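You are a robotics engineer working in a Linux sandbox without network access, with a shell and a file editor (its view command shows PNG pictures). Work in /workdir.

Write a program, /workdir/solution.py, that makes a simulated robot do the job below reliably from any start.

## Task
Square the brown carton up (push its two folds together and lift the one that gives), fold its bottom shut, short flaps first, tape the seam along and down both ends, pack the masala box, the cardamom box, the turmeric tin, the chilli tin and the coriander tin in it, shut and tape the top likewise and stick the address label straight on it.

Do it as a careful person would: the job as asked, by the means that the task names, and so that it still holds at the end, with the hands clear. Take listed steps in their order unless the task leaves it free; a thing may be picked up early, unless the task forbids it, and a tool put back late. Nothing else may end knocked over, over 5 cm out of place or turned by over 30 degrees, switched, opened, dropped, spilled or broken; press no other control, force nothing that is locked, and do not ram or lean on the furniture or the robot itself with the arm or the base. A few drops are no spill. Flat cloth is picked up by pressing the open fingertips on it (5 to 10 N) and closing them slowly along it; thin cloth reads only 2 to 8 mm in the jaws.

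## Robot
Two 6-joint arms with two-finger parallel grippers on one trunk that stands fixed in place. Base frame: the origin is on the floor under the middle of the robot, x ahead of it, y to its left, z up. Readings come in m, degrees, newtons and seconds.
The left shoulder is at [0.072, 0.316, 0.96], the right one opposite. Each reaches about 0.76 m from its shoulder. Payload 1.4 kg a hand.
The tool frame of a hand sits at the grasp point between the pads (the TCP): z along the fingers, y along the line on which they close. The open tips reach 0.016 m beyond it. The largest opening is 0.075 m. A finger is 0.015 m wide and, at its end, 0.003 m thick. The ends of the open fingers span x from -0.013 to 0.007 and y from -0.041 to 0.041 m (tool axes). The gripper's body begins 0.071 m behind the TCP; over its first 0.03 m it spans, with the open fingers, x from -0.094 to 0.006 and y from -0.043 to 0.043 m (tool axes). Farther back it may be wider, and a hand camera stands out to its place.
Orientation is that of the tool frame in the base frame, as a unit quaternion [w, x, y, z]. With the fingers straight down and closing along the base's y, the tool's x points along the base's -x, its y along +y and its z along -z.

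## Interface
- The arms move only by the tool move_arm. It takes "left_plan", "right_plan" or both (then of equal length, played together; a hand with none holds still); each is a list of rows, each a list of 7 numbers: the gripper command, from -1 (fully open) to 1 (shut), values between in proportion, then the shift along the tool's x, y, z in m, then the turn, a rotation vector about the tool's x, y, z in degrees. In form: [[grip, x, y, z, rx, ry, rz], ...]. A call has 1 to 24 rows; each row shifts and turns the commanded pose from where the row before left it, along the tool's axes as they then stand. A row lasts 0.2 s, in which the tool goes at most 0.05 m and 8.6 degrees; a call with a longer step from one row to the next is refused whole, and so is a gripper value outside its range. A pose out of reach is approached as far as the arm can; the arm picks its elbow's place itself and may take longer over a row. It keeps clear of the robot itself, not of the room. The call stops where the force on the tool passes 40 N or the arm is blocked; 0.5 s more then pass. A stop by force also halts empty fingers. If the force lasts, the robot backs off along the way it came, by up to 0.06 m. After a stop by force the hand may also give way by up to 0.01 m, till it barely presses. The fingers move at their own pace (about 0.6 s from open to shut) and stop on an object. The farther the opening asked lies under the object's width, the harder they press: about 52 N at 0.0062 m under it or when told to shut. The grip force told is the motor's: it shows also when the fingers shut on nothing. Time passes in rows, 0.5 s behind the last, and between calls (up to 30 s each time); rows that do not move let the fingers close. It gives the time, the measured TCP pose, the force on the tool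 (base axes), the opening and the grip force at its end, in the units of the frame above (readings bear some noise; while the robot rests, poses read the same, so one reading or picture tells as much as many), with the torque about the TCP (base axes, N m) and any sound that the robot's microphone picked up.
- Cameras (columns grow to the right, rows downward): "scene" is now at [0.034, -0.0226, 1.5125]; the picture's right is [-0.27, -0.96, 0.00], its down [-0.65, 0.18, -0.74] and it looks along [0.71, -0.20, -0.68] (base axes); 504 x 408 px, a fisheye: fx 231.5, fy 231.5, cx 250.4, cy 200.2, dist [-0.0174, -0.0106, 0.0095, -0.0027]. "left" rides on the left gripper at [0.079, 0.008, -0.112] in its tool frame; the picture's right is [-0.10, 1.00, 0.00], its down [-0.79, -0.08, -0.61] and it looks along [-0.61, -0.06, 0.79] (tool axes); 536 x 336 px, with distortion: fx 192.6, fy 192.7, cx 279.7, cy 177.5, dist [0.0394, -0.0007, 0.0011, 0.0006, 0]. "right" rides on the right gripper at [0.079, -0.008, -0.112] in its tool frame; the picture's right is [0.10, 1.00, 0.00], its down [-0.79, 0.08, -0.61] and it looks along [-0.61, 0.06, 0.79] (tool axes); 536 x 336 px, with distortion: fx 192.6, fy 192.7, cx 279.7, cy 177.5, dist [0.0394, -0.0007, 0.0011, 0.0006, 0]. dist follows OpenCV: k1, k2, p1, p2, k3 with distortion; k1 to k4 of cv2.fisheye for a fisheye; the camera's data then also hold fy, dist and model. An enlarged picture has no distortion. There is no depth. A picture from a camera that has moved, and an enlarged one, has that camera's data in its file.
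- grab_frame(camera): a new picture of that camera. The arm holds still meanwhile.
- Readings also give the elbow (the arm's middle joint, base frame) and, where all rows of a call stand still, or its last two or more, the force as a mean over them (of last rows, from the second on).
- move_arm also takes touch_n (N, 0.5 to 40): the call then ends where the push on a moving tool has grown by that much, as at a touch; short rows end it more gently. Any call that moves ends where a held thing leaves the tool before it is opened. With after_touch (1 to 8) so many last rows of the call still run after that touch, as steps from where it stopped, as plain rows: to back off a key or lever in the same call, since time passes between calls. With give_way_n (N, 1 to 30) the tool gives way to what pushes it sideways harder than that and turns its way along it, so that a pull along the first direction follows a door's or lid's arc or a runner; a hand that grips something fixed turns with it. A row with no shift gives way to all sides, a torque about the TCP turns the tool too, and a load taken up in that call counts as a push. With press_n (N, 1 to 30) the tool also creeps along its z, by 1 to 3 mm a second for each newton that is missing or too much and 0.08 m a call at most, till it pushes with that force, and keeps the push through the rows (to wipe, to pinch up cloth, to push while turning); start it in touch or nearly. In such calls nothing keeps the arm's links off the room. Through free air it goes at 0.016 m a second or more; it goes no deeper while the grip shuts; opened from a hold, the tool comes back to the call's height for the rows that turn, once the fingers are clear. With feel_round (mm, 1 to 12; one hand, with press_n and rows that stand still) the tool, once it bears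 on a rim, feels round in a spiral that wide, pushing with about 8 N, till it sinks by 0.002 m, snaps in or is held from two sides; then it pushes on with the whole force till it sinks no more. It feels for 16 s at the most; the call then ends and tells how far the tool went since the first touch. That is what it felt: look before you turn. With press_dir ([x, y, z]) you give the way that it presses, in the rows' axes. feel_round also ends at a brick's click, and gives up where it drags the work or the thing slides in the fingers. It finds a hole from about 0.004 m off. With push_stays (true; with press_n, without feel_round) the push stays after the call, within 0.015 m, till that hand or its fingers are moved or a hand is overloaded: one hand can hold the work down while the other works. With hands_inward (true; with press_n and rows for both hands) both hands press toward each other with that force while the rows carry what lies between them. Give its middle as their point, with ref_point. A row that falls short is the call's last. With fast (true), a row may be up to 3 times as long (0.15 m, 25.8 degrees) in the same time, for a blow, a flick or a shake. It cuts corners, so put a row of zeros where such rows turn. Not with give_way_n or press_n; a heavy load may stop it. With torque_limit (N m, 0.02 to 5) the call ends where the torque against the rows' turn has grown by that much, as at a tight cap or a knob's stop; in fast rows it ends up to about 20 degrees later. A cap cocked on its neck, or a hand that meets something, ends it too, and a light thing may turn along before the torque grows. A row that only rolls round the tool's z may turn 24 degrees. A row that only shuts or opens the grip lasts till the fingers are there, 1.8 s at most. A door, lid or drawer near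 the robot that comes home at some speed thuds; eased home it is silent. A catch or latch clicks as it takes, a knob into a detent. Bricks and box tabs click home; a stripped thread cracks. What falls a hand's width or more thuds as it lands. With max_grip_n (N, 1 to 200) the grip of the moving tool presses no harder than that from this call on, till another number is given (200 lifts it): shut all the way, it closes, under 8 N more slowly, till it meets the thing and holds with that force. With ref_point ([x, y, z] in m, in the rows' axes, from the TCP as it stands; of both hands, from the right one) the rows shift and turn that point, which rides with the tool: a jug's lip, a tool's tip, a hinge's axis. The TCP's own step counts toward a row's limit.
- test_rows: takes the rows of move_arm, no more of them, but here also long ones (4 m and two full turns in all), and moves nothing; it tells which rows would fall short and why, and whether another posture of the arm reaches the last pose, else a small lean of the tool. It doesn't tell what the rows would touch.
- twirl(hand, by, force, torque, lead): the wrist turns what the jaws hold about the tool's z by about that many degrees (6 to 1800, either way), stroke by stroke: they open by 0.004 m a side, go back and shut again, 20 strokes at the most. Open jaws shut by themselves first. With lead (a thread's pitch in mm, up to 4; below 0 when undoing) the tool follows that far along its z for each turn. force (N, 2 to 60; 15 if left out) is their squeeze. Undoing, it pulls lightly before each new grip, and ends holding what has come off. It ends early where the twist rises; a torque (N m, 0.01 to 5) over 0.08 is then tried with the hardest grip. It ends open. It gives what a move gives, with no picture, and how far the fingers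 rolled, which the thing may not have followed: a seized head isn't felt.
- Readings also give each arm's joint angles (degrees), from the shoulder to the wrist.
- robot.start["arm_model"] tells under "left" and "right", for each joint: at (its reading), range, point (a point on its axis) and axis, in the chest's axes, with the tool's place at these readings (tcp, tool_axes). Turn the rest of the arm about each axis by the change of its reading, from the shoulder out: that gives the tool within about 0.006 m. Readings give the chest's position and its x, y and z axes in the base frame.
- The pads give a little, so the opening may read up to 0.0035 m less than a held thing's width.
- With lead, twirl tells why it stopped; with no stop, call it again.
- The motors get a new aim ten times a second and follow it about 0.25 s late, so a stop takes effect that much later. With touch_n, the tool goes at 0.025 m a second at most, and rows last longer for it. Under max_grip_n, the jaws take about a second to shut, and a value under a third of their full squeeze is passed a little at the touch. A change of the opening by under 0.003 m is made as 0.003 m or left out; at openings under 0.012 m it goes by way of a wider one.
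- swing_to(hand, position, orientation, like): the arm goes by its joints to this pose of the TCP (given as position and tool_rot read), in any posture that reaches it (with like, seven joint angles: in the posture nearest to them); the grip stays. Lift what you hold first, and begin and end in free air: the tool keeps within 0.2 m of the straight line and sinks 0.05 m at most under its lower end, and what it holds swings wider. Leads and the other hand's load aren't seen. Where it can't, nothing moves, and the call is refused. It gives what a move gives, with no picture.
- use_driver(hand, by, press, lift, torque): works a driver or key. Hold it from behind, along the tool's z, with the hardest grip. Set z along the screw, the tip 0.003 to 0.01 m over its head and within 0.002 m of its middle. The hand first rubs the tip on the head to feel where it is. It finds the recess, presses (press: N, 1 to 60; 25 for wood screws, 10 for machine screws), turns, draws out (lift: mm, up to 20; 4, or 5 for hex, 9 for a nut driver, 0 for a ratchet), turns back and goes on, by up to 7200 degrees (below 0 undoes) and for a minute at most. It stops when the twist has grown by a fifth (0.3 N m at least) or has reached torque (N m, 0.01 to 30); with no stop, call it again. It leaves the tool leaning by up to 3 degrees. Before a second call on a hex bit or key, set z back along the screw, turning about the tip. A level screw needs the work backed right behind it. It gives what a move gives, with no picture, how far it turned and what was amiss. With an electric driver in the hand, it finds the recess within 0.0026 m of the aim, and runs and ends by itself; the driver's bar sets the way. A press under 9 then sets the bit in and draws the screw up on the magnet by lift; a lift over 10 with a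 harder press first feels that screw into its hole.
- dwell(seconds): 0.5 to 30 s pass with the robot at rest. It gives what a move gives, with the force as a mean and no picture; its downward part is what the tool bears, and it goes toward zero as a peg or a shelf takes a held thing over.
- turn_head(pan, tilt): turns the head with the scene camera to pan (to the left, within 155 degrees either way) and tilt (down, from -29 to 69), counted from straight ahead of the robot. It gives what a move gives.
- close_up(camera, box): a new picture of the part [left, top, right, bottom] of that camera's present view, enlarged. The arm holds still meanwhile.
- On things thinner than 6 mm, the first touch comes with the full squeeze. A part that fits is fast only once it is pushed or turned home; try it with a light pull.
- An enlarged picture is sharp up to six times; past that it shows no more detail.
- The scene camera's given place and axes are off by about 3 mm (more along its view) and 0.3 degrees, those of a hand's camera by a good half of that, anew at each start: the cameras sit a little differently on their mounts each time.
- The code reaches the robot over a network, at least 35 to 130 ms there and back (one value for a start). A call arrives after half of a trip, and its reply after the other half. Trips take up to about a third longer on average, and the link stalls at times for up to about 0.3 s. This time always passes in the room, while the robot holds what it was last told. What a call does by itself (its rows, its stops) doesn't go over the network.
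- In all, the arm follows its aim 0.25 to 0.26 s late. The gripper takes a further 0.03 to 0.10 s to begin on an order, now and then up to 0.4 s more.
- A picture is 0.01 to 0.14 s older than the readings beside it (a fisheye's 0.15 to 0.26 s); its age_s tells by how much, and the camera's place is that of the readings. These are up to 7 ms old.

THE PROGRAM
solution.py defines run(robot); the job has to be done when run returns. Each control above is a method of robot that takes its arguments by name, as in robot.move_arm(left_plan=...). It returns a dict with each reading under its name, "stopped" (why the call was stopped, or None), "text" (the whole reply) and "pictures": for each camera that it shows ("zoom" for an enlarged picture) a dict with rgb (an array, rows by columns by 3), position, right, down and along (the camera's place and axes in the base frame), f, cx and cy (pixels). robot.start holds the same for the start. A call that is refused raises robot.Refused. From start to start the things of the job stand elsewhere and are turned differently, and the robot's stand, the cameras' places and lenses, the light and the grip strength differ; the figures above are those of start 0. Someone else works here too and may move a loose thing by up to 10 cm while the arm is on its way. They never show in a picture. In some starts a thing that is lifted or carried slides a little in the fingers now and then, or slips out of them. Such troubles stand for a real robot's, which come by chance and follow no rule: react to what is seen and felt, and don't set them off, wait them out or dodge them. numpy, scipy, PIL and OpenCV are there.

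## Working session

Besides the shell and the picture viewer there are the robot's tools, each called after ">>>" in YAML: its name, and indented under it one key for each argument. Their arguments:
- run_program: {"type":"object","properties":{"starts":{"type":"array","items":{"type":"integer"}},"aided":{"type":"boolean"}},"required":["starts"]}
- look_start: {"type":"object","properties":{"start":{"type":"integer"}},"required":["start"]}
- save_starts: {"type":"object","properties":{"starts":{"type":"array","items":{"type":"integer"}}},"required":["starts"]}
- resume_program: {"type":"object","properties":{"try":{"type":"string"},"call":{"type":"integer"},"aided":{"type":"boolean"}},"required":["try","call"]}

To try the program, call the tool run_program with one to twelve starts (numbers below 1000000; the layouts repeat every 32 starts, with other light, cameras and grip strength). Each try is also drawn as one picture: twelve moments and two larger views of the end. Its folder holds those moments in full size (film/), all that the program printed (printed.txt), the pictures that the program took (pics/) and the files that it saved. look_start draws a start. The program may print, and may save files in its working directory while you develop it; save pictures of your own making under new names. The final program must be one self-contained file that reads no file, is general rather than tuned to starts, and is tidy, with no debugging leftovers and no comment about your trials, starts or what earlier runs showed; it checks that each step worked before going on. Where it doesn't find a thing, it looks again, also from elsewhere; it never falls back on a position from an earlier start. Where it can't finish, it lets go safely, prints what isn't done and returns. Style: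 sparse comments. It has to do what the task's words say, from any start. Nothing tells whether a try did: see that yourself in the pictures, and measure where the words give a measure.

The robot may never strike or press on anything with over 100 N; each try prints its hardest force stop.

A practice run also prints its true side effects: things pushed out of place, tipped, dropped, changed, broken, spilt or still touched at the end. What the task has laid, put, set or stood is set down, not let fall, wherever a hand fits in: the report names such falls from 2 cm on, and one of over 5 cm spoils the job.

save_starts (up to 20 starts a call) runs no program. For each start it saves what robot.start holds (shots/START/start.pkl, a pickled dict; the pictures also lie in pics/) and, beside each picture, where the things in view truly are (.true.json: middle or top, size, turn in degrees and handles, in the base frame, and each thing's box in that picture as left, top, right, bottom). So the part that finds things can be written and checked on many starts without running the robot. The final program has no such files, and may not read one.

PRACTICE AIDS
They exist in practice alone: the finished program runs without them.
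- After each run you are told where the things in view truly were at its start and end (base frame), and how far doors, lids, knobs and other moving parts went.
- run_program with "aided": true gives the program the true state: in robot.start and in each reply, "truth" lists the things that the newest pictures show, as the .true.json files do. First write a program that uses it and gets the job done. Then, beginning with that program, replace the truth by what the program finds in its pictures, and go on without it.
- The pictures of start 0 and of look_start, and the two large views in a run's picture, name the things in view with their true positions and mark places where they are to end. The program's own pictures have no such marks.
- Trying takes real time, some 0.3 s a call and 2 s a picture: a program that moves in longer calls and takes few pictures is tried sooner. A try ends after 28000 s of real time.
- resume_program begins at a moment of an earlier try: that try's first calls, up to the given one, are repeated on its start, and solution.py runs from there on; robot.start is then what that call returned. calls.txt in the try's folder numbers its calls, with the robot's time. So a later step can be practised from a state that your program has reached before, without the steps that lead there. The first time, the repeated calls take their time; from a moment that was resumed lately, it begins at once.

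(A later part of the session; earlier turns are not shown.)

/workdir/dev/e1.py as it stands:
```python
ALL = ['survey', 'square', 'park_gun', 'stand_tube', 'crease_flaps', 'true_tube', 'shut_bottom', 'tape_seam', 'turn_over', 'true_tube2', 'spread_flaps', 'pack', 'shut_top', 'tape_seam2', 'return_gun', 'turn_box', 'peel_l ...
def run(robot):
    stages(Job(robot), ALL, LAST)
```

```bash
cd /workdir; cat > lg1 <<'E'
#!/bin/bash
# usage: lg1 RUN START [from pattern] [lines]
sed -n "/${3:-.}/,\$p" /workdir/runs/$1_start$2/log.txt | sed 's/array//g; s/np.float64//g; s/brown carton /bc /g; s/=-0/=0/g; s/  */ /g; s/(the readings.*//' | cut -c1-170 | head -${4:-60}
E
chmod +x lg1; ./lg1 088 64 '== true_tube' 48; echo; ./lg1 088 67 '== shut_bottom' 45
```

```text
== true_tube @157 t=357 cpu=18
 T: bc 489,85,866/145/90 lbf=125 rbf=125
short [([ 0.06 , -0.011, -0.021]), ([-0.068, -0.016, -0.026])]
 T: bc 489,85,866/145/90 lbf=64 rbf=64
 [t=395.6] STOP stopped in row 6 (right hand): the held thing left the tool
 nip r t397 525,-36,895 e -2,0,1 F 1,0,4 gap 8.5
 T: bbf=4 bc 471,84,866/151/90 lbf=172
 T: bc 484,84,866/152/90 lbf=97 rbf=64
 [t=410.5] STOP stopped in row 6 (right hand): the held thing left the tool
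 nip r t412 347,71,896 e -1,0,0 F 1,3,9 gap 9.9
 T: bbf=4 bc 486,56,875/143/91 btf=3 rbf=172
 T: bc 492,72,866/144/90 lbf=97 rbf=96
seen box 443,12 144,0,90,90,-2,2 err -4,2 0.2 90
 T: bbf=42 bc 488,66,866/144/90 fbf=28 ftf=-3 lbf=97 rbf=96
long [([0.003, 0.049, 0.046]), ([ 0.006, -0.052, 0.04 ])]
 shut l t443 456,49,940 e 3,-3,23 F 2,11,22 gap 0.0
 shut r t443 411,-21,934 e 1,7,17 F -4,-8,24 gap 0.0
 T: bbf=90 bc 488,67,866/144/90 fbf=90 lbf=97 rbf=96
seen box 442,12 144,0,90,90,48,54 err -5,4 0.1 90
== shut_bottom @202 t=459 cpu=22
gun hover (([-4., -1., -1.]), (-2.4))
 gun r t474 332,-213,770 e 1,-2,3 F 0,0,4 gap 21.8
sight -9,14,7 0.98 err -8,12,-7 true -61,-144,-95
 pin l t493 381,56,941 e 7,-5,16 F -4,3,25 gap 74.5
seen box 443,14 143,0,90,90,90,90 err -3,4 0.3 90
raised [0. 0.]
roll -150,-30 0 at -157,5,-27 F -1,0,-2 err -5,11,-7 true -148,4,-41 
roll -150,-44 0 at -155,3,-41 F 0,0,-2 err -5,11,-5 true -146,3,-54 
roll -124,-44 0 9 -1 at -114,5,-49 F -10,-2,-6 err -21,7,-5 true -121,1,-61 
roll -124,-30 0 9 -1 at -114,3,-36 F -10,1,-8 err -21,9,-5 true -121,0,-48 
roll -150,-30 0 at -144,-2,-30 F 5,-5,-6 err -4,10,-7 true -135,8,-45 rip
roll -150,-44 0 at -146,0,-42 F 1,-1,-1 err -7,11,-7 true -139,10,-57 
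 [t=509.5] heard: snap
roll -124,-44 0 9 -1 at -116,0,-51 F -13,3,-4 err -20,9,-5 true -122,9,-62 snap
roll -124,-30 0 9 -1 at -115,1,-40 F -10,0,-7 err -19,8,-5 true -121,9,-52 
roll -150,-30 0 at -150,-4,-38 F -2,2,-5 err -5,12,-9 true -142,-14,-54 
roll -150,-44 0 at -151,-1,-46 F 0,0,-1 err -7,11,-7 true -145,-12,-60 
roll -124,-44 0 9 -1 at -114,2,-49 F -10,-1,-6 err -22,8,-4 true -123,-13,-60 
roll -124,-30 0 9 -1 at -113,2,-37 F -9,0,-7 err -21,8,-7 true -121,-12,-51 
UPSET lay_tape the tape does not take
 [t=521.1] heard: rip, snap
 [t=525.5] right hand out of reach, approached as far as the arm can: row 5 (row 5: the arm would meet the robot's body; short by 0.006 m and 0.0 degrees)
 [t=525.5] STOP stopped in row 5 (right hand): the force on the tool passed its limit at 52 N 
 [t=528.1] heard: thud, thud
seen box 446,14 142,0,90,90,90,90 err -2,1 -0.1 90
raised [0.87 0.34]
taped [ 0.02 0.02 0.02 0.05 0.07 0.02 -0.01] -0.01
AGAIN the seam is not taped

== shut_bottom @195 t=436 cpu=22
gun hover (([ 2., -1., 1.]), (0.4))
 gun r t451 338,-206,768 e -1,1,1 F -1,0,3 gap 21.7
 [t=452.8] STOP stopped in row 3 (right hand): the held thing left the tool
UPSET lay_tape stopped in row 3 (right hand): the held thing left the tool; the commanded pose is now the measured one
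seen box 451,18 149,0,90,90,90,90 err -2,0 0.5 90
raised [0.68 0.61]
taped [ 0. 0.01 0.03 0.02 0.12 0.01 -0.03] -0.0
AGAIN the seam is not taped
gun hover (([ 3., -2., 1.]), (0.6))
 gun r t474 328,-197,767 e 1,1,0 F 1,2,4 gap 21.7
 [t=480.4] heard: thud
sight 50,-22,-38 0.84 err -2,-19,-96 true -85,-167,-169
 pin l t496 389,60,928 e 47,-31,24 F 1,-2,20 gap 74.4
seen box 447,20 149,0,90,90,90,90 err -6,3 -0.2 90
raised [0. 0.]
 [t=503.3] heard: snap
roll -150,-30 0 at -160,15,-16 F 0,0,-2 err -2,-64,-94 true -205,-31,-72 snap
roll -150,-44 0 at -152,-1,-41 F -5,4,-2 err 5,-68,-93 true -190,-51,-96 
roll -124,-44 0 9 -1 at -74,-6,-44 F -12,5,0 err -2,-70,-89 true -119,-57,-95 
roll -124,-30 0 9 -1 at -73,0,-23 F 3,-6,-8 err -4,-69,-88 true -120,-51,-74 
roll -150,-30 0 at -155,14,-27 F 7,-6,-8 err -1,-58,-93 true -199,-15,-82 
roll -150,-44 0 at -157,3,-36 F 7,-5,-8 err 1,-62,-92 true -199,-30,-90 
roll -124,-44 0 9 -1 at -72,-9,-52 F -12,5,-2 err -4,-69,-90 true -119,-48,-104 
roll -124,-30 0 9 -1 at -71,-2,-32 F 2,-7,-8 err -6,-68,-87 true -121,-41,-82 
roll -150,-30 0 at -142,-1,-33 F -2,2,-2 err 2,-60,-90 true -184,-54,-85 
roll -150,-44 0 at -142,-1,-53 F -8,6,-1 err 3,-62,-93 true -183,-56,-108 
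roll -124,-44 0 9 -1 at -75,-4,-45 F -4,0,-7 err -3,-67,-90 true -122,-64,-97 
roll -124,-30 0 9 -1 at -74,-1,-24 F 3,-6,-8 err -3,-65,-89 true -122,-59,-75 
UPSET lay_tape the tape does not take
 [t=524.3] right hand out of reach, approached as far as the arm can: row 6 (row 6: the arm is stretched; short by 0.038 m and 2.0 degrees)
seen box 425,36 149,0,90,90,90,90 err -4,1 -0.2 90
raised [0. 0.04]
taped [0.27 0.07 0.06 0.05 0.07 0.08 0.07] -0.01
AGAIN the seam is not taped
 [t=553.3] left hand out of reach, approached as far as the arm can: row 1 (row 1: joint 4 at its end (1 is at the shoulder); short by 0.022 m and 2.0 degrees)
FAILED tape_seam the tape gun or the label is not to be seen
 T: bc 468,101,866/149/90
```

```bash
cd /workdir; ls; ls dev | head -80; wc -l dev/base.py dev/see.py dev/job.py dev/dbg.py dev/e1.py; cat dev/upto; cat lg1; cat lg
```

```text
__pycache__
dev
lg
lg1
mont.py
pics
runs
shots
solution.py
start0
base.py
dbg.py
e1.py
e2.py
job.py
lay.py
mk.sh
off.py
offjob.py
offsee.py
old
see.py
t24.py
t25.py
t26.py
t27.py
t28.py
t29.py
t30.py
t31.py
t32.py
t33.py
t34.py
t35.py
t36.py
t37.py
t38.py
t39.py
t40.py
t41.py
t42.py
t43.py
t44.py
upto
   394 dev/base.py
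   344 dev/see.py
  1187 dev/job.py
   123 dev/dbg.py
     3 dev/e1.py
  2051 total
#!/bin/bash
cd /workdir/dev; echo "LAST = '$1'" > /tmp/last.py; ./mk.sh e1.py /tmp/last.py
#!/bin/bash
# usage: lg1 RUN START [from pattern] [lines]
sed -n "/${3:-.}/,\$p" /workdir/runs/$1_start$2/log.txt | sed 's/array//g; s/np.float64//g; s/brown carton /bc /g; s/=-0/=0/g; s/  */ /g; s/(the readings.*//' | cut -c1-170 | head -${4:-60}
#!/bin/bash
# usage: lg RUN [pattern of the stage to start from]
for d in /workdir/runs/$1_*; do echo "#### $d"; if [ -n "$2" ]; then sed -n "/$2/,\$p" $d/log.txt; else cat $d/log.txt; fi | sed 's/array//g; s/np.float64//g; s/brown carton /bc /g; s/=-0/=0/g; s/   */ /g' | cut -c1-200; done
```

```bash
cd /workdir/dev; cat base.py
```

```text
from contextlib import suppress
from functools import lru_cache

import numpy as np
import cv2
from scipy.spatial.transform import Rotation as Rot
from scipy.optimize import least_squares

TABLE = 0.74
X, Y, Z = np.eye(3)
SWEEP = np.array([1.0, 1.0, 0.8, 0.5, 0.5, 0.3])
STIFFNESS = np.array([350.0, 350.0, 350.0, 10.0, 11.0, 10.0])


def vec(*a):
    return np.array(a, float)


def unit(v):
    v = np.asarray(v, float)
    return v / np.linalg.norm(v)


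def rot(axis, deg):
    return Rot.from_rotvec(unit(axis) * np.radians(deg)).as_matrix()


def turn_between(Ra, Rb):
    return Rot.from_matrix(Ra.T @ Rb).as_rotvec(degrees=True)


def tool(z, x):
    """Tool frame with the fingers along z and the camera on the side of x."""
    z = unit(z)
    x = unit(np.asarray(x, float) - z * np.dot(x, z))
    return np.column_stack([x, np.cross(z, x), z])


def down(yaw=0.0):
    return rot(Z, yaw) @ tool(-Z, -X)


def wrap(a, period=360.0):
    return (a + period / 2) % period - period / 2


def heading(v):
    return np.degrees(np.arctan2(v[1], v[0]))


def sincos(deg):
    return np.sin(np.radians(deg)), np.cos(np.radians(deg))


def yawed(deg):
    s, c = sincos(deg)
    return np.array([[c, -s, 0], [s, c, 0], [0, 0, 1.0]])


def lifted(p, z):
    return vec(p[0], p[1], z)


class Chain:
    def __init__(self, model, chest, side):
        used = [0, 1, 3, 4, 5, 6]
        self.side = side
        self.at = np.radians(np.array(model['at'])[used])
        self.limits = np.radians(np.array(model['range'])[used])
        self.points = np.array(model['point'])[used] + chest
        self.axes = np.array([unit(a) for a in np.array(model['axis'])[used]])
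        self.cross = [np.cross(np.eye(3), a) for a in self.axes]
        self.tcp = np.array(model['tcp']) + chest
        self.R = Rot.from_matrix(np.array(model['tool_axes']).T).as_matrix()
        self.level = [v[0] for v in self.fk(np.radians([[0, 0, 90, 0, 90, 0]]))]
        self.base = lifted(self.level[2][0], 0)

    def fk(self, Q):
        """Tool positions and orientations, and the joints' points and axes, for rows of joint angles."""
        R, t, P, A = np.tile(np.eye(3), (len(Q), 1, 1)), np.zeros((len(Q), 3)), [], []
        for i in range(6):
            P.append(R @ self.points[i] + t)
            A.append(R @ self.axes[i])
            a, K = (Q[:, i] - self.at[i])[:, None, None], self.cross[i]
            R = R @ (np.eye(3) + np.sin(a) * K + (1 - np.cos(a)) * (K @ K))
            t = P[-1] - R @ self.points[i]
        return R @ self.tcp + t, R @ self.R, np.stack(P, 1), np.stack(A, 1)

    def ik(self, p, R):
        """Joint angles for one or many poses, and their margin in degrees to the limits (below 0: out of reach)."""
        tcp, flat, (_, shoulder, elbow, knuckle, wrist, _), _ = self.level
        wrist, fore, upper = lifted(wrist, knuckle[2]), knuckle - elbow, elbow[2] - shoulder[2]
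        M = R @ flat.T
        w = p + M @ (wrist - tcp) - self.base
        swing = np.arctan2(w[..., 1], w[..., 0])
        c, s = np.cos(swing), np.sin(swing)
        aside = M[..., 1, :] * c[..., None] - M[..., 0, :] * s[..., None]
        pitch = np.arctan2(-M[..., 2, 0], M[..., 0, 0] * c + M[..., 1, 0] * s)
        link, long = wrist[0] - knuckle[0], np.hypot(fore[0], fore[2])
        out = np.hypot(w[..., 0], w[..., 1]) - link * np.cos(pitch) - shoulder[0] + self.base[0]
        up = w[..., 2] + link * np.sin(pitch) - shoulder[2]
        bend = np.arccos(np.clip((out ** 2 + up ** 2 - upper ** 2 - long ** 2) / (2 * upper * long), -1, 1))
        q2 = np.arctan2(out, up) - np.arctan2(long * np.sin(bend), upper + long * np.cos(bend))
        q3 = bend + np.arctan2(fore[2], fore[0])
        q = np.stack([-self.side * swing, q2, q3, pitch - q2 - q3 + np.pi / 2, np.pi / 2 + self.side * np.arcsin(np.clip(aside[..., 0], -1, 1)),
                      self.side * np.arctan2(aside[..., 2], aside[..., 1])], -1)
        margin = np.minimum(q - self.limits[:, 0], self.limits[:, 1] - q).min(-1)
        return q, np.degrees(np.minimum(margin, 0.5 * bend - 0.12))


class Arm:
    def __init__(self, name, start):
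        self.name = name
        self.side = 1 if name == 'left' else -1
        self.chain = Chain(start['arm_model'][name], np.array(start['chest position']), self.side)
        self.let_go()
        self.read(start)
        self.resync()
        self.grip = 1.0 if self.squeeze > 5 else opening(self.gap)

    def read(self, r):
        n = self.name
        w, x, y, z = r[n + '_tool_rot']
        self.p = np.array(r[n + '_position'])
        self.R = Rot.from_quat([x, y, z, w]).as_matrix()
        self.q = np.radians(np.array(r[n + '_joint angles'])[[0, 1, 3, 4, 5, 6]])
        self.force = np.array(r.get(n + '_mean force', r[n + '_contact_force']))
        self.torque = np.array(r[n + '_wrist_torque'])
        self.gap = r[n + '_finger_gap']
        self.squeeze = r[n + '_gripper_force']

    @property
    def tip(self):
        return self.p + 0.016 * self.R[:, 2]

    def let_go(self):
        self.load, self.source = np.zeros((0, 4)), None

    def resync(self):
        self.cp, self.cR = self.sent = self.p, self.R
        self.trim, self.twist = np.zeros(3), np.eye(3)

    def balls(self, Q, gap, loaded=True):
        """Centres and radii of balls that cover arm, hand and load, for rows of joint angles."""
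        p, R, P, A = self.chain.fk(np.atleast_2d(Q))
        hand = np.vstack([hand_spheres(gap), self.load[:None if loaded else 0]])
        joints = (p + R @ vec(-0.044, 0, -0.185), P[:, 3], P[:, 2], P[:, 1])
        links = [np.linspace(a, b, n, axis=1) for a, b, n in zip(joints, joints[1:], (3, 7, 7))]
        motor = joints[0] + 0.062 * self.side * A[:, 4]
        centres = np.concatenate([p[:, None] + hand[:, :3] @ R.transpose(0, 2, 1), motor[:, None], *links], axis=1)
        return centres, np.r_[hand[:, 3], np.full(18, 0.038)]

    def loaded(self, p, R, *pushes):
        """The command under which the soft arm rests at p, R while it exerts each (force, at point)."""
        q = self.chain.ik(p, R)[0][None]
        p0, _, P, A = (v[0] for v in self.chain.fk(q))
        tau = sum(np.cross(A, at - P) @ force for force, at in pushes)
        p1, R1, _, _ = self.chain.fk(q + tau / STIFFNESS)
        return p + p1[0] - p0, R1[0]

    def margin(self, p, R):
        return self.chain.ik(p, R)[1]

    def leant(self, p, R, margin=5):
        """R with the fingers leant outward as far as the arm needs to reach p."""
        leans = Rot.from_rotvec(np.arange(0, 60, 1.5)[:, None] * unit(np.cross(p - self.chain.base, Z)), degrees=True).as_matrix() @ R
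        return leans[np.argmax(self.margin(p, leans) > margin)]


def opening(gap):
    return float(np.clip(1 - 2 * gap / 0.075, -1, 1))


def subdivided(ways, step, turn):
    """Ways of equal length, filled in so that no row of any of them shifts or turns too far."""
    full = [[way[0]] for way in ways]
    for k in range(1, len(ways[0])):
        legs = [(way[k][0] - way[k - 1][0], turn_between(way[k - 1][1], way[k][1])) for way in ways]
        n = max(1, *(int(np.ceil(max(np.linalg.norm(d) / step, np.linalg.norm(r) / turn) - 1e-6)) for d, r in legs))
        for rows, way, (d, r) in zip(full, ways, legs):
            (p, R, _), grip = way[k - 1], way[k][2]
            rows += [(p + d * s, R @ Rot.from_rotvec(r * s, degrees=True).as_matrix(), grip) for s in np.arange(1, n + 1) / n]
    return full


class Upset(Exception):
    """A step went wrong in a way that another try may mend."""


class Body:
    def __init__(self, robot):
        self.robot = robot
        self.L, self.R = Arm('left', robot.start), Arm('right', robot.start)
        self.last = robot.start
        self.heard = []
        self.blocks = {'table': [(vec(0.7, 0, TABLE - 0.1), np.eye(3), vec(1.0, 2.0, 0.2))],
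                       'trunk': [(vec(-0.03, 0, 1.1), np.eye(3), vec(0.1, 0.12, 1.0)), (vec(0.04, 0, 0.875), np.eye(3), vec(0.232, 0.824, 0.03))]}
        self.dice = np.random.default_rng(0)

    def take(self, r):
        if 'left_position' in r:
            self.L.read(r)
            self.R.read(r)
            self.last = r
            self.heard += str(r.get('heard', '')).split(', ')
        return r

    def move(self, paths, step=0.035, turn=7.5, rest=0, strict=True, **options):
        """Plays waypoints (position, orientation, grip) of one or both arms in step. Tells why it stopped, if it did."""
        wanted, ways = {}, []
        for a, way in paths.items():
            wanted[a] = (a.cp, a.cR, a.grip)
            ways.append([(*a.sent, a.grip)])
            for k in range(max(len(w) for w in paths.values())):
                p, R, g = (old if new is None else new for old, new in zip(wanted[a], (*way[min(k, len(way) - 1)], None, None)))
                wanted[a] = (p, a.leant(p, R, 0), g)
                ways[-1].append((p + a.trim, a.twist @ wanted[a][1], g))
        ways = [[way[0]] + [(p, a.leant(p, R, 0), g) for p, R, g in way[1:]] for a, way in zip(paths, subdivided(ways, step, turn))]
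        ways = dict(zip(paths, subdivided(ways, 0.049, 8.5)))
        rows = {a: [[float(v) for v in (g, *(R0.T @ (p - p0)), *turn_between(R0, R))] for (p0, R0, _), (p, R, g) in zip(way, way[1:])]
                + [[float(way[-1][2])] + [0.0] * 6] * rest for a, way in ways.items()}
        total = len(next(iter(rows.values())))
        size = int(np.ceil(total / np.ceil(total / 24)))
        for i in range(0, total, size):
            r = self.take(self.robot.move_arm(**{a.name + '_plan': rows[a][i:i + size] for a in paths}, **options))
            why = r['stopped'] or next((k for k in r if 'out of reach' in k), None)
            if why:
                for a in paths:
                    a.resync()
                    a.grip = rows[a][i][0]
                lost = [a for a in (self.L, self.R) if 'left the tool' in why and a.name + ' hand' in why and len(a.load)]
                for a in lost:
                    a.let_go()
                if strict or lost:
                    raise Upset(why)
                return why
        for a in paths:
            a.cp, a.cR, a.grip = np.array(wanted[a][0]), np.array(wanted[a][1]), wanted[a][2]
            a.sent = ways[a][-1][:2]
        return None

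    def settle(self, *arms, pose=None, within=0.002):
        """Trims the commands till the soft arms read the wanted poses."""
        for _ in range(3):
            off = {a: pose or (a.cp, a.cR) for a in arms}
            off = {a: (p, R) for a, (p, R) in off.items()
                   if np.linalg.norm(p - a.p) > within or np.linalg.norm(turn_between(a.R, R)) > 1.2}
            if not off:
                return
            for a, (p, R) in off.items():
                a.trim = a.trim + p - a.p
                a.twist = a.twist @ R @ a.R.T
            self.move({a: [(None,)] for a in off}, rest=1)

    def feel(self, poses, way, start=0.008, most=0.014):
        """Moves the hands in small steps along way till each bears on something. Tells how far beyond its pose that is."""
        self.move({a: [(p - start * way, *more)] for a, (p, *more) in poses.items()}, step=0.014)
        going = list(poses)
        for depth in np.arange(0.005 - start, most + 0.003, 0.005):
            before = {a: a.p for a in going}
            self.move({a: [(poses[a][0] + depth * way,)] for a in going}, rest=1)
            going = [a for a in going if (a.p - before[a]) @ way > 0.0022]
            if not going:
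                break
        return {a: (a.p - poses[a][0]) @ way for a in poses}

    def other(self, arm):
        return self.R if arm is self.L else self.L

    def room(self, arm, Q, gap, beside=None, ignore=()):
        """How far the arm stays from the things and from the other arm, for rows of joint angles."""
        c, r = arm.balls(Q, gap)
        blocks = [k for name, ks in self.blocks.items() if name not in ignore for k in ks]
        least = np.min([(outside(c, *k) - r).min(1) for k in blocks], axis=0)
        other = self.other(arm)
        c2, r2 = other.balls(other.q if beside is None else beside, other.gap)
        return np.min([least, apart(c, r, c2, r2), apart(c[:, :-17], r[:-17], c[:, -5:], r[-5:])], axis=0)

    def route(self, arm, goal, gap, wide=0.028):
        """Joint corners of a short way to the goal that keeps off everything known."""
        ends = np.array([arm.q, goal])
        tight = self.room(arm, ends, gap) - 0.004
        tips = arm.chain.fk(ends)[0]

        def lack(way):
            Q = np.vstack([np.linspace(a, b, 2 + int(np.abs(b - a).max() / 0.07)) for a, b in zip(way, way[1:])])
            near = np.linalg.norm(arm.chain.fk(Q)[0][:, None] - tips, axis=2)
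            return (np.minimum(wide, (tight + 0.2 * near).min(1)) - self.room(arm, Q, gap)).max()

        def cost(way):
            return 400 * max(lack(way), 0) + sum(np.linalg.norm((b - a) * SWEEP) for a, b in zip(way, way[1:]))

        if lack(ends) <= 0:
            return ends
        low, high = (arm.chain.limits + vec(0.12, -0.12)).T
        lifts = [np.radians([0, -a, -e, 0, 0, 0]) for a in (0, 10, 25) for e in (0, 15, 30)]
        ways = [np.array([ends[0], *np.clip(ends + d, low, high), ends[1]]) for d in lifts]
        best, way = min(((cost(w), w) for w in ways), key=lambda cw: cw[0])
        for k in range(400):
            if k >= 40 and k % 20 == 0 and lack(way) <= 0.001:
                break
            trial = way.copy()
            moved = self.dice.choice([[1, 0], [0, 1], [1, 1]])[:, None] * self.dice.normal(0, self.dice.choice([0.05, 0.15, 0.4]), 6)
            trial[1:3] = np.clip(trial[1:3] + moved, low, high)
            c = cost(trial)
            if c < best:
                best, way = c, trial
        return way

    def travel(self, goals, **options):
        """Takes arms through free air to poses (position, orientation and grip, if that changes)."""
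        for a, (p, R, *grip) in goals.items():
            R = a.leant(p, R, 0)
            gap = max(a.gap, 0.0375 * (1 - grip[0])) if grip else a.gap
            for last in (False, True):
                way = self.route(a, a.chain.ik(p, R)[0], gap)
                Q = np.vstack([np.linspace(u, v, 2 + int(np.abs(v - u).max() / 0.17))[1:] for u, v in zip(way, way[1:])])
                a.trim, a.twist = np.zeros(3), np.eye(3)
                poses = list(zip(*a.chain.fk(Q)[:2]))[:-1] + [(p, R)]
                why = self.move({a: [(*w, *grip) for w in poses]}, strict=last, **{'step': 0.045, 'turn': 8.4, **options})
                if not why:
                    break
                if 'out of reach' not in why:
                    raise Upset(why)

    def go(self, arm, p=None, R=None, grip=None, **options):
        return self.move({arm: [(p, R, grip)]}, **options)

    def play(self, *way, **options):
        return self.move({a: [poses[a] for poses in way] for a in way[0]}, **options)


class View:
    def __init__(self, pic):
        self.rgb = np.asarray(pic['rgb'])
        self.o = np.array(pic['position'], float)
        self.R = Rot.from_matrix(np.column_stack([pic['right'], pic['down'], pic['along']])).as_matrix()
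        self.K = np.array([[pic['f'], 0, pic['cx']], [0, pic.get('fy', pic['f']), pic['cy']], [0, 0, 1.0]])
        self.fisheye = pic.get('model') == 'fisheye'
        self.dist = np.array(pic.get('dist', np.zeros(5)), float)

    def project(self, points):
        c = (np.asarray(points, float) - self.o) @ self.R
        flat = c.reshape(-1, 3)
        k = self.dist
        if self.fisheye:
            r = np.hypot(flat[:, 0], flat[:, 1]) + 1e-12
            t = np.arctan2(r, flat[:, 2])
            s = t * (1 + k[0] * t ** 2 + k[1] * t ** 4 + k[2] * t ** 6 + k[3] * t ** 8) / r
            u, v = flat[:, 0] * s, flat[:, 1] * s
        else:
            x, y = (flat[:, :2] / np.maximum(flat[:, 2:], 1e-3)).T
            r2 = np.minimum(x * x + y * y, 9.0)
            s = 1 + k[0] * r2 + k[1] * r2 ** 2
            u = x * s + 2 * k[2] * x * y + k[3] * (r2 + 2 * x * x)
            v = y * s + k[2] * (r2 + 2 * y * y) + 2 * k[3] * x * y
        uv = np.stack([u * self.K[0, 0] + self.K[0, 2], v * self.K[1, 1] + self.K[1, 2]], -1)
        return uv.reshape(c.shape[:-1] + (2,))

    def rays(self, uv):
        uv = np.asarray(uv, float)
        undo = cv2.fisheye.undistortPoints if self.fisheye else cv2.undistortPoints
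        n = undo(uv.reshape(-1, 1, 2), self.K, self.dist).reshape(-1, 2)
        return (np.c_[n, np.ones(len(n))] @ self.R.T).reshape(uv.shape[:-1] + (3,))

    def on_plane(self, uv, z):
        d = self.rays(uv)
        return self.o + d * (z - self.o[2]) / d[..., 2:]


@lru_cache(64)
def hand_spheres(gap):
    """Rows of x, y, z, radius in the tool frame."""
    s = []
    for z, thick in ((0.013, 0.003), (0.004, 0.006), (-0.008, 0.009), (-0.022, 0.013), (-0.038, 0.019), (-0.055, 0.026)):
        r, back = thick / 2, -0.005 - 1.26 * (0.015 - z)
        for x in np.linspace(0.006 - r, back + r, 2 + int(-back / 0.015)):
            s += [(x, side * (gap / 2 + r), z, r) for side in (-1, 1)]
    s += [(x, y, -0.083, 0.012) for x in np.linspace(-0.085, -0.006, 6) for y in np.linspace(-0.035, 0.035, 5)]
    s += [(-0.044, 0, z, 0.032) for z in (-0.115, -0.14, -0.165)]
    s += [(0.08, 0, -0.125, 0.019), (0.055, 0, -0.13, 0.013), (0.03, 0, -0.13, 0.013), (0.005, 0, -0.13, 0.013)]
    return np.array(s)


def apart(centres, radii, others, sizes):
    """The least gap between two sets of balls, for each row."""
    d = (centres ** 2).sum(2)[:, :, None] + (others ** 2).sum(2)[:, None] - 2 * centres @ others.transpose(0, 2, 1)
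    return (np.sqrt(np.maximum(d, 0)) - radii[:, None] - sizes).min((1, 2))


def outside(points, middle, axes, size):
    """Signed distance of points from a block."""
    d = np.abs((points - middle) @ axes) - np.asarray(size) / 2
    return np.linalg.norm(np.maximum(d, 0), axis=-1) + np.minimum(d.max(-1), 0)
```

```bash
cd /workdir/dev; cat see.py
```

```text
LENGTH, WIDTH, HEIGHT, FLAP = 0.22, 0.15, 0.101, 0.076
BLUE = vec(86, 103, 117)
PACKET, TIN = vec(0.085, 0.048, 0.036), vec(0.054, 0.054, 0.041)
GOODS = {'masala box': (PACKET, 13, 29, 0.47), 'cardamom box': (PACKET, 155, 192, 0.37), 'turmeric tin': (TIN, 39, 56, 0.56),
         'chilli tin': (TIN, -14, 12, 0.48), 'coriander tin': (TIN, 66, 125, 0.3)}
LABEL = vec(0.114, 0.076, 0.0)
LABEL_Z = TABLE + 0.075
CORNERS = np.array([[i, j, k] for i in (-0.5, 0.5) for j in (-0.5, 0.5) for k in (-0.5, 0.5)])
RING = np.array([[np.cos(a) / 2, np.sin(a) / 2, k] for a in np.linspace(0, 2 * np.pi, 20, endpoint=False) for k in (-0.5, 0.5)])


def placed(parts, pose, z=TABLE):
    """Point sets of a thing's convex parts, taken from its own frame to the pose x, y, yaw."""
    return [p @ yawed(pose[2]).T + (pose[0], pose[1], z) for p in parts]


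class Picture(View):
    """A view whose colours are balanced on the table's blue."""

    def __init__(self, pic, blue=None, mount=np.zeros(6)):
        super().__init__(pic)
        self.o, self.R = self.o + mount[:3], Rot.from_rotvec(mount[3:]).as_matrix() @ self.R
        self.blue = self.table_colour() if blue is None else blue
        rgb = (cv2.GaussianBlur(self.rgb, (0, 0), 0.7) * (BLUE / self.blue)).astype(np.float32)
        self.hue, self.sat, self.val = cv2.split(cv2.cvtColor(rgb / 255, cv2.COLOR_RGB2HSV))
        r, g, b = cv2.split(np.log(rgb + 4))
        self.warm = r - b
        tint = np.log(BLUE + 4)
        off = np.hypot(r - b - tint[0] + tint[2], 1.5 * (g - b - tint[1] + tint[2]))
        self.table = (np.clip(1.9 - off / 0.11, 0, 1) * (self.val > 0.14)).astype(np.float32)
        self.free = np.ones(self.val.shape, np.float32)

    def cover(self, centres, radii):
        """Leaves out of all fits what these balls hide."""
        for c, r in zip(centres, radii):
            if (c - self.o) @ self.R[:, 2] > 0.02:
                rim = self.project(c + 2 * r * (RING[::2] * (1, 1, 0)) @ tool(c - self.o, self.R[:, 1]).T)
                cv2.fillConvexPoly(self.free, np.clip(rim, -5000, 5000).astype(np.int32), 0)

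    def ignore(self, other, mask):
        """Leaves out of all fits what the mask marks in another picture from the same place."""
        h, w = self.free.shape
        uv = other.project(self.o + self.rays(np.stack(np.meshgrid(np.arange(0, w, 3), np.arange(0, h, 3)), -1) + 1))
        self.free *= 1 - cv2.resize(cv2.remap(mask.astype(np.float32), uv.astype(np.float32), None, cv2.INTER_LINEAR), (w, h))
        return self

    def table_colour(self):
        h, w = self.rgb.shape[:2]
        u = self.project([(x, y, TABLE) for x in np.arange(0.33, 0.86, 0.01) for y in np.arange(-0.58, 0.62, 0.01)
                          if (vec(x, y, TABLE) - self.o) @ self.R[:, 2] > 0.05]).astype(int)
        u = u[(u >= 0).all(1) & (u < (w, h)).all(1)]
        seen = cv2.blur(self.rgb, (3, 3))[u[:, 1], u[:, 0]] + 1.0
        seen = seen[seen[:, 1] > 0.7 * np.median(seen[:, 1])]
        cold = seen[:, 2] / seen[:, 0]
        return np.median(seen[cold > 0.9 * np.percentile(cold, 80)], 0)

    def coloured(self, low, high, sat):
        return ((self.hue - low) % 360 < high - low) & (self.sat > sat) & (self.val > 0.13)

    def card(self):
        """Speaks for cardboard (1) or for bare table (-1) at each pixel."""
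        return (np.clip(self.warm / 0.12 - 1, 0, 1) * self.coloured(18, 65, 0.1) - self.table).astype(np.float32)

    def mask(self, parts):
        mask = np.zeros(self.rgb.shape[:2], np.uint8)
        for part in parts:
            cv2.fillConvexPoly(mask, cv2.convexHull(np.clip(self.project(part) * 16, -1e5, 1e5).astype(np.int32)), 1, shift=4)
        return mask

    def total(self, score, parts):
        mask = self.mask(parts)
        return cv2.mean(score, mask)[0] * cv2.countNonZero(mask)

    def share(self, score, parts):
        return cv2.mean(score.astype(np.float32), self.mask(parts) & (self.free > 0))[0]

    def fit(self, score, shape, guesses, steps, rounds=5):
        """The parameters whose outline takes in the most score."""
        score = score.astype(np.float32) * self.free
        best, x = max(((self.total(score, shape(g)), np.array(g, float)) for g in guesses), key=lambda k: k[0])
        moves = np.diag(steps)[np.array(steps) > 0]
        moves = [*moves, *(0.7 * (a + s * b) for i, a in enumerate(moves[:4]) for b in moves[:i] for s in (-1, 1))]
        for size in 0.5 ** np.arange(rounds):
            for _ in range(12):
                before = best
                for d in (s * size * m for m in moves for s in (-1, 1)):
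                    if (g := self.total(score, shape(x + d))) > best:
                        best, x = g, x + d
                if best == before:
                    break
        return x

    def blobs(self, mask, z, join=5):
        """Area in square metres and place of each patch of the mask, if it lies level at height z; the largest first."""
        grown = cv2.dilate(mask.astype(np.uint8), np.ones((join, join), np.uint8))
        count, index = cv2.connectedComponents(grown)
        found = []
        for k in np.flatnonzero(np.bincount(index[mask], minlength=count) > 12):
            uv = np.argwhere((index == k) & mask)[:, ::-1]
            p = self.on_plane(uv.mean(0), z)
            if self.rays(uv.mean(0))[2] < 0:
                d = p - self.o
                found.append((len(uv) * (d @ self.R[:, 2]) ** 3 / self.K[0, 0] ** 2 / -d[2], p))
        return sorted(found, key=lambda k: -k[0])


PLATE = (0.156, -0.0745, 0.412, -0.409, 0.89)


def find_mount(pic):
    """The head camera's error in place and turn, from the edges of the robot's own base plate."""
    front, back, left, right, z = PLATE
    marks = [((x, y, z), d) for x, d in ((front, X), (back, -X)) for y in np.linspace(-0.39, 0.39, 36) if x > 0 or abs(y) > 0.12]
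    marks += [((x, y, z), d) for y, d in ((left, Y), (right, -Y)) for x in np.linspace(-0.066, 0.148, 28)]
    at, out = (np.array(m) for m in zip(*(m for m in marks if pic.free[tuple(pic.project(m[0]).astype(int)[::-1])])))
    k = np.arange(-0.022, 0.0221, 0.0005)
    uv = pic.project(at[:, None] + k[:, None] * out[:, None]).astype(np.float32)
    line = cv2.remap(pic.rgb.astype(np.float32).sum(2), uv, None, cv2.INTER_LINEAR)
    rise = np.clip(line[:, 12:] - line[:, :-12], 0.01, None) ** 4
    rays = at + out * (rise @ k[6:-6] / rise.sum(1))[:, None] - pic.o

    def misses(m):
        d, o = Rot.from_rotvec(m[3:]).apply(rays), pic.o + m[:3]
        off = ((o + d * (z - o[2]) / d[:, 2:] - at) * out).sum(1) / 0.0008
        return np.r_[np.sign(off) * np.sqrt(np.log1p(off ** 2)), m / (0.003, 0.003, 0.004, 0.004, 0.004, 0.004)]

    return least_squares(misses, np.zeros(6), x_scale=0.003).x


def find_table(pic):
    """The table's front edge, its right and left ends, and the foot of the card that stands on it."""
    xs, ys = np.arange(0.1, 1.2, 0.004), np.arange(-1.0, 1.0, 0.004)
    uv = pic.project(np.stack([*np.meshgrid(xs, ys, indexing='ij'), np.full((len(xs), len(ys)), TABLE)], -1))
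    top = cv2.remap((pic.table * (pic.val > 0.25)).astype(np.float32), uv.astype(np.float32), None, cv2.INTER_LINEAR) > 0.5
    index = cv2.connectedComponents(cv2.morphologyEx(top.astype(np.uint8), cv2.MORPH_OPEN, np.ones((3, 3), np.uint8)))[1]
    top = index == np.bincount(index[index > 0]).argmax()
    front, back = xs[top.sum(1) > 70][[0, -1]]
    right, left = ys[top.sum(0) > 50][[0, -1]]
    seen_to = (top * xs[:, None]).max(0)
    hidden = (seen_to < back - 0.08) & (ys > right + 0.1) & (ys < left - 0.1)
    if hidden.sum() < 20:
        return front + 0.005, right, left, (back, 0.0, 0.01)
    foot = np.percentile(seen_to[hidden], 40)
    return front + 0.005, right, left, (foot, *ys[hidden & (seen_to < foot + 0.045)][[0, -1]])


def goods_shape(name, pose, base=TABLE):
    size = GOODS[name][0]
    return placed([(RING if size is TIN else CORNERS) * size], pose, base + size[2] / 2)


def goods_colour(pic, name):
    """Where its colour shows, where that cannot be shaded cardboard, and what speaks for or against it at each pixel."""
    own = pic.coloured(*GOODS[name][1:])
    sure = own & ~(pic.coloured(24, 39, 0) & (pic.sat < 0.66))
    return own, sure, np.where(own, 1.3 + 0.7 * sure, 0.7 * (pic.val > 0.3) - 1.4 * pic.table - 1.2 * pic.coloured(29, 48, 0.3) * (pic.sat < 0.62))


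def find_goods(pic, name, where):
    """Pose of a packet or tin that stands on the table at a place that where accepts."""
    (own, _, score), packet = goods_colour(pic, name), GOODS[name][0] is PACKET
    found = []
    for area, p in [k for k in pic.blobs(own, TABLE + 0.025, 9) if 0.0002 < k[0] < 0.009 and where(k[1])][:4]:
        guesses = [(*p[:2], a) for a in (range(0, 180, 15) if packet else [0])]
        pose = pic.fit(score, lambda x: goods_shape(name, x), guesses, (0.008, 0.008, 10 * packet))
        found.append((pic.share(score, goods_shape(name, pose)), pose))
    fits, pose = max(found, key=lambda k: k[0], default=(0, None))
    return pose if fits > 0.45 else None


def find_goods_near(pic, name, pose, base=TABLE):
    """How far it is from where it should be, across the line of sight, and how far it is turned."""
    score = goods_colour(pic, name)[2]
    across = tool(lifted(pose, base + 0.02) - pic.o, pic.R[:, 0])[:, :2]

    def shape(x):
        return [goods_shape(name, pose + (0, 0, x[2]), base)[0] + across @ x[:2]]

    x = pic.fit(score, shape, [(a, b, 0) for a in (-0.015, 0, 0.015) for b in (-0.015, 0, 0.015)], (0.006, 0.006, 6 * (GOODS[name][0] is PACKET)), 4)
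    if DEBUG: print(name, x.round(3), round(pic.share(score, shape(x)), 2))  #D
    return (across @ x[:2], x[2]) if pic.share(score, shape(x)) > 0.45 else None


def find_held(pic, name, near, base):
    score = goods_colour(pic, name)[2]
    guesses = [near + (x, y, 0) for x in (-0.012, 0, 0.012) for y in (-0.012, 0, 0.012)]
    pose = pic.fit(score, lambda x: goods_shape(name, x, base), guesses, (0.005, 0.005, 0), 3)
    return pose if pic.share(score, goods_shape(name, pose, base)) > 0.45 else None


DEBUG = False  #D
GUN_RED = [RING * (0.072, 0.072, 0.002) + (0.037, 0.0085, 0.056), CORNERS * (0.118, 0.023, 0.022) + (-0.0927, -0.0178, 0.029)]
GUN_ROLL = [RING * (0.11, 0.11, 0.048) + (0.037, 0.0085, 0.029)]


def find_gun(pic, where, guesses=None):
    red, roll = pic.coloured(-14, 14, 0.5), pic.coloured(20, 48, 0.58)
    score = red - 0.5 * pic.table - 0.5 * roll
    guesses = guesses or [(*(p - yawed(a) @ part.mean(0))[:2], a) for area, p in pic.blobs(red, TABLE + 0.05)[:4] if area > 0.001 and where(p)
                          for part in GUN_RED for a in range(0, 360, 8)]
    if guesses:
        pose = pic.fit(score, lambda x: placed(GUN_RED, x), guesses, (0.008, 0.008, 4))
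        if pic.share(score, placed(GUN_RED, pose)) > 0.4:
            return pose


def find_label(pic, where):
    """Pose of the label on its feeder; the yaw points from its free end into the feeder."""
    white = (pic.val > 0.5) & (pic.sat < 0.2)
    dark = (pic.val < 0.32) & (pic.sat < 0.3)
    score = cv2.morphologyEx(white.astype(np.uint8), cv2.MORPH_CLOSE, np.ones((5, 5), np.uint8)) * 1.5 - 0.5
    guesses = [(*p[:2], a) for area, p in pic.blobs(white, LABEL_Z) if 0.003 < area < 0.012 and where(p) for a in range(0, 180, 10)]
    if guesses:
        pose = pic.fit(score, lambda x: placed([CORNERS * LABEL], x, LABEL_Z), guesses, (0.006, 0.006, 4))
        if pic.share(score, placed([CORNERS * LABEL], pose, LABEL_Z)) > 0.5:
            ends = [pic.share(dark, placed([CORNERS * (0.02, 0.1, 0) + s * 0.072 * X], pose, LABEL_Z)) for s in (1, -1)]
            return vec(*pose[:2], wrap(pose[2] + 180 * (ends[1] > ends[0] + 0.2 or pose[2] > 90 and ends[0] < ends[1] + 0.2)))


FLAT = [CORNERS * (HEIGHT + 2 * FLAP, LENGTH + WIDTH - 0.002, 0.004) + 0.006 * Z]


def find_flat(pic, where):
    """Pose of the flat carton; with yaw 0 the fold that lifts is on the right."""
    score = pic.card() - 1.5 * pic.coloured(0, 60, 0.62)
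    guesses = [(*p[:2], a) for area, p in pic.blobs(score > 0.5, TABLE) if area > 0.03 and where(p) for a in range(-90, 90, 10)]
    if guesses:
        pose = pic.fit(score, lambda x: placed(FLAT, x), guesses, (0.016, 0.016, 5), 6)
        slots = [min(pic.share(pic.val, placed([CORNERS * (0.05, 0.003, 0) + (x, y, 0.01)], pose)) for y in s * np.arange(0.023, 0.048, 0.002))
                 for s in (1, -1) for x in (-0.09, 0.09)]
        if pic.share(score, placed(FLAT, pose)) > 0.4:
            return vec(*pose[:2], wrap(pose[2] + 180 * (sum(slots[2:]) < 0.85 * sum(slots[:2]))))


def tube_shape(pose):
    """The carton on its long wall, with the short walls raised by pose[3]; x, y and yaw are those that it had when flat."""
    s, c = sincos(pose[3])
    ends = ((LENGTH + WIDTH) / 2, (WIDTH - LENGTH) / 2)
    return placed([np.array([(x, y - up * WIDTH * c + 0.0015 * np.sign(y), up * (WIDTH * s + 0.004))
                             for x in (-HEIGHT / 2 - FLAP, HEIGHT / 2 + FLAP) for y in ends for up in (0, 1)])], pose)


def carton_places(pic, score, z, near):
    return [p for area, p in pic.blobs(score * pic.free > 0.5, z)[:2] if area > 0.01 and np.linalg.norm(p[:2] - near[:2]) < 0.3]


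def find_tube(pic, near):
    score = pic.card() - 1.5 * pic.coloured(0, 60, 0.62)
    places = [near, *(p + d * Y for p in carton_places(pic, score, TABLE + 0.05, near) for d in (-0.06, -0.03, 0))]
    guesses = [(*p[:2], near[2] + turn, a) for p in places for turn in (-10, 0, 10) for a in range(2, 100, 14)]
    pose = pic.fit(score, lambda x: tube_shape((*x[:3], min(x[3], 100))), guesses, (0.012, 0.012, 4, 6))
    return pose if pic.share(score, tube_shape(pose)) > 0.5 else None


def box_shape(pose, rim):
    """The standing carton: x, y, yaw, its shear, and how far the flaps lean in (short left and right, long far and near)."""
    long, short = (LENGTH / 2 + 0.002) * X, yawed(-pose[3]) @ Y * -(WIDTH / 2 + 0.002)
    parts = [] if rim > TABLE + 0.15 else [np.array([i * long + j * short for i in (-1, 1) for j in (-1, 1)])]
    for angle, middle, half in zip(pose[4:], (long, -long, short, -short), (short, -short, -long, long)):
        s, c = sincos(min(angle, 90))
        lean, top = FLAP * (c * Z - s * unit(np.cross(Z, half))), (rim - TABLE) * Z
        parts.append(np.array([middle + k * half + h for k in (-1, 1) for h in (0 * Z, top)]))
        parts.append(np.array([middle + k * half + top + h for k in (-0.98, 0.98) for h in (0 * Z, lean)]))
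    return placed(parts, pose)


def carton_score(pic):
    return (2 * np.clip(pic.card(), 0, 1) - np.clip(pic.val / 0.15 - 0.6, 0, 1) - 2 * pic.coloured(-20, 18, 0.5)).astype(np.float32)


def upended_shape(pose):
    """The carton on its end, open toward the robot."""
    return placed([CORNERS * (FLAP + HEIGHT, WIDTH + 0.004, LENGTH + 0.004)], pose, TABLE + LENGTH / 2)


def find_upended(pic, near):
    score = carton_score(pic)
    guesses = [(*p[:2], near[2] + turn) for p in (near, *carton_places(pic, score, TABLE + 0.15, near)) for turn in range(-40, 41, 10)]
    pose = pic.fit(score, upended_shape, guesses, (0.012, 0.012, 5))
    return pose if pic.share(score, upended_shape(pose)) > 0.5 else None


def find_box(pic, near, rim, flaps, span=45):
    score = carton_score(pic)
    places = [near, *carton_places(pic, score, (rim + TABLE) / 2 + 0.02, near)]
    guesses = [(*p[:2], near[2] + turn, 0, *flaps) for p in places for turn in range(-span, span + 1, 15)]
    loose = max(flaps) < 30 and rim > TABLE + 0.15
    pose = pic.fit(score, lambda x: box_shape(x, rim), guesses, (0.012, 0.012, 5, 6 * loose, 0, 0, 0, 0), 3)
    pose = pic.fit(score, lambda x: box_shape(x, rim), [pose], (0.004, 0.004, 2, 2 * loose, *(10 * (a < 60) for a in flaps)), 4)
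    return pose if pic.share(score, box_shape(pose, rim)) > 0.5 else None


def flaps_raised(pic, pose, rim):
    """How much cardboard shows where each long flap would stick out, if it had sprung back."""
    shut, far, near = (pic.mask(box_shape((*pose, 0, 90, 90, *flaps), rim)) for flaps in ((90, 90), (47, 90), (90, 47)))
    around = (cv2.dilate(shut, np.ones((7, 7), np.uint8)) == 0) * pic.free
    return [(np.clip(pic.card(), 0, 1) * around * up).sum() / ((around * up).sum() + 20) for up in (far, near)]


def find_label_near(pic, near):
    """Middle of the label at close range, where its size tells how far off it is."""
    score = 2.0 * cv2.morphologyEx(((pic.val > 0.45) & (pic.sat < 0.2)).astype(np.uint8), cv2.MORPH_CLOSE, np.ones((9, 9), np.uint8)) - 1
    middle = lifted(near, LABEL_Z)

    def shape(x):
        return [placed([CORNERS * LABEL], x, LABEL_Z)[0] + x[3] * unit(middle - pic.o)]

    x = pic.fit(score, shape, [(*near, 0)], (0.006, 0.006, 4, 0.01))
    if pic.share(score, shape(x)) > 0.75 and abs(wrap(x[2] - near[2])) < 12:
        return shape(x)[0].mean(0)


def label_shape(edge, yaw, slope, droop):
    """The label leads off from the middle of its held edge at that slope, and bends down by droop."""
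    s, c = sincos(slope + droop * (1 - np.linspace(0.93, 0.07, 7) ** 3))
    spine = np.vstack([np.zeros(3), np.cumsum(np.c_[c, 0 * c, -s], 0) * LABEL[0] / 7])
    return placed([np.array([p + k * LABEL[1] * Y for p in pair for k in (-0.5, 0.5)]) for pair in zip(spine, spine[1:])], (*edge[:2], yaw), edge[2])


def paper(pic):
    """Speaks for the printed label or for the carton at each pixel."""
    white = cv2.morphologyEx(((pic.val > 0.42) & (pic.sat < 0.24) & (pic.table < 0.1)).astype(np.uint8), cv2.MORPH_CLOSE, np.ones((7, 7), np.uint8))
    return np.where(white, 1, -np.abs(pic.card()))


def find_held_label(pic, edge, yaw):
    """The middle of the held edge, and the yaw."""
    score = paper(pic)

    def shape(x):
        return label_shape(edge + (*x[:2], 0), yaw + x[2], *x[3:])

    x = pic.fit(score, shape, [(a, b, 0, 16, 35) for a in (-0.012, 0, 0.012) for b in (-0.012, 0, 0.012)], (0.004, 0.004, 3, 6, 8))
    print('held label', x.round(3), pic.share(score, shape(x)))  #D
    return vec(*(edge[:2] + x[:2]), yaw + x[2]) if pic.share(score, shape(x)) > 0.5 else None


def find_stuck_label(pic, near, z):
    score = paper(pic)
    guesses = [near + (x, y, a) for x in (-0.03, 0, 0.03) for y in (-0.03, 0, 0.03) for a in (-15, 0, 15)]
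    pose = pic.fit(score, lambda x: placed([CORNERS * LABEL], x, z), guesses, (0.008, 0.008, 4))
    return pose, pic.share(score, placed([CORNERS * LABEL], pose, z))
```

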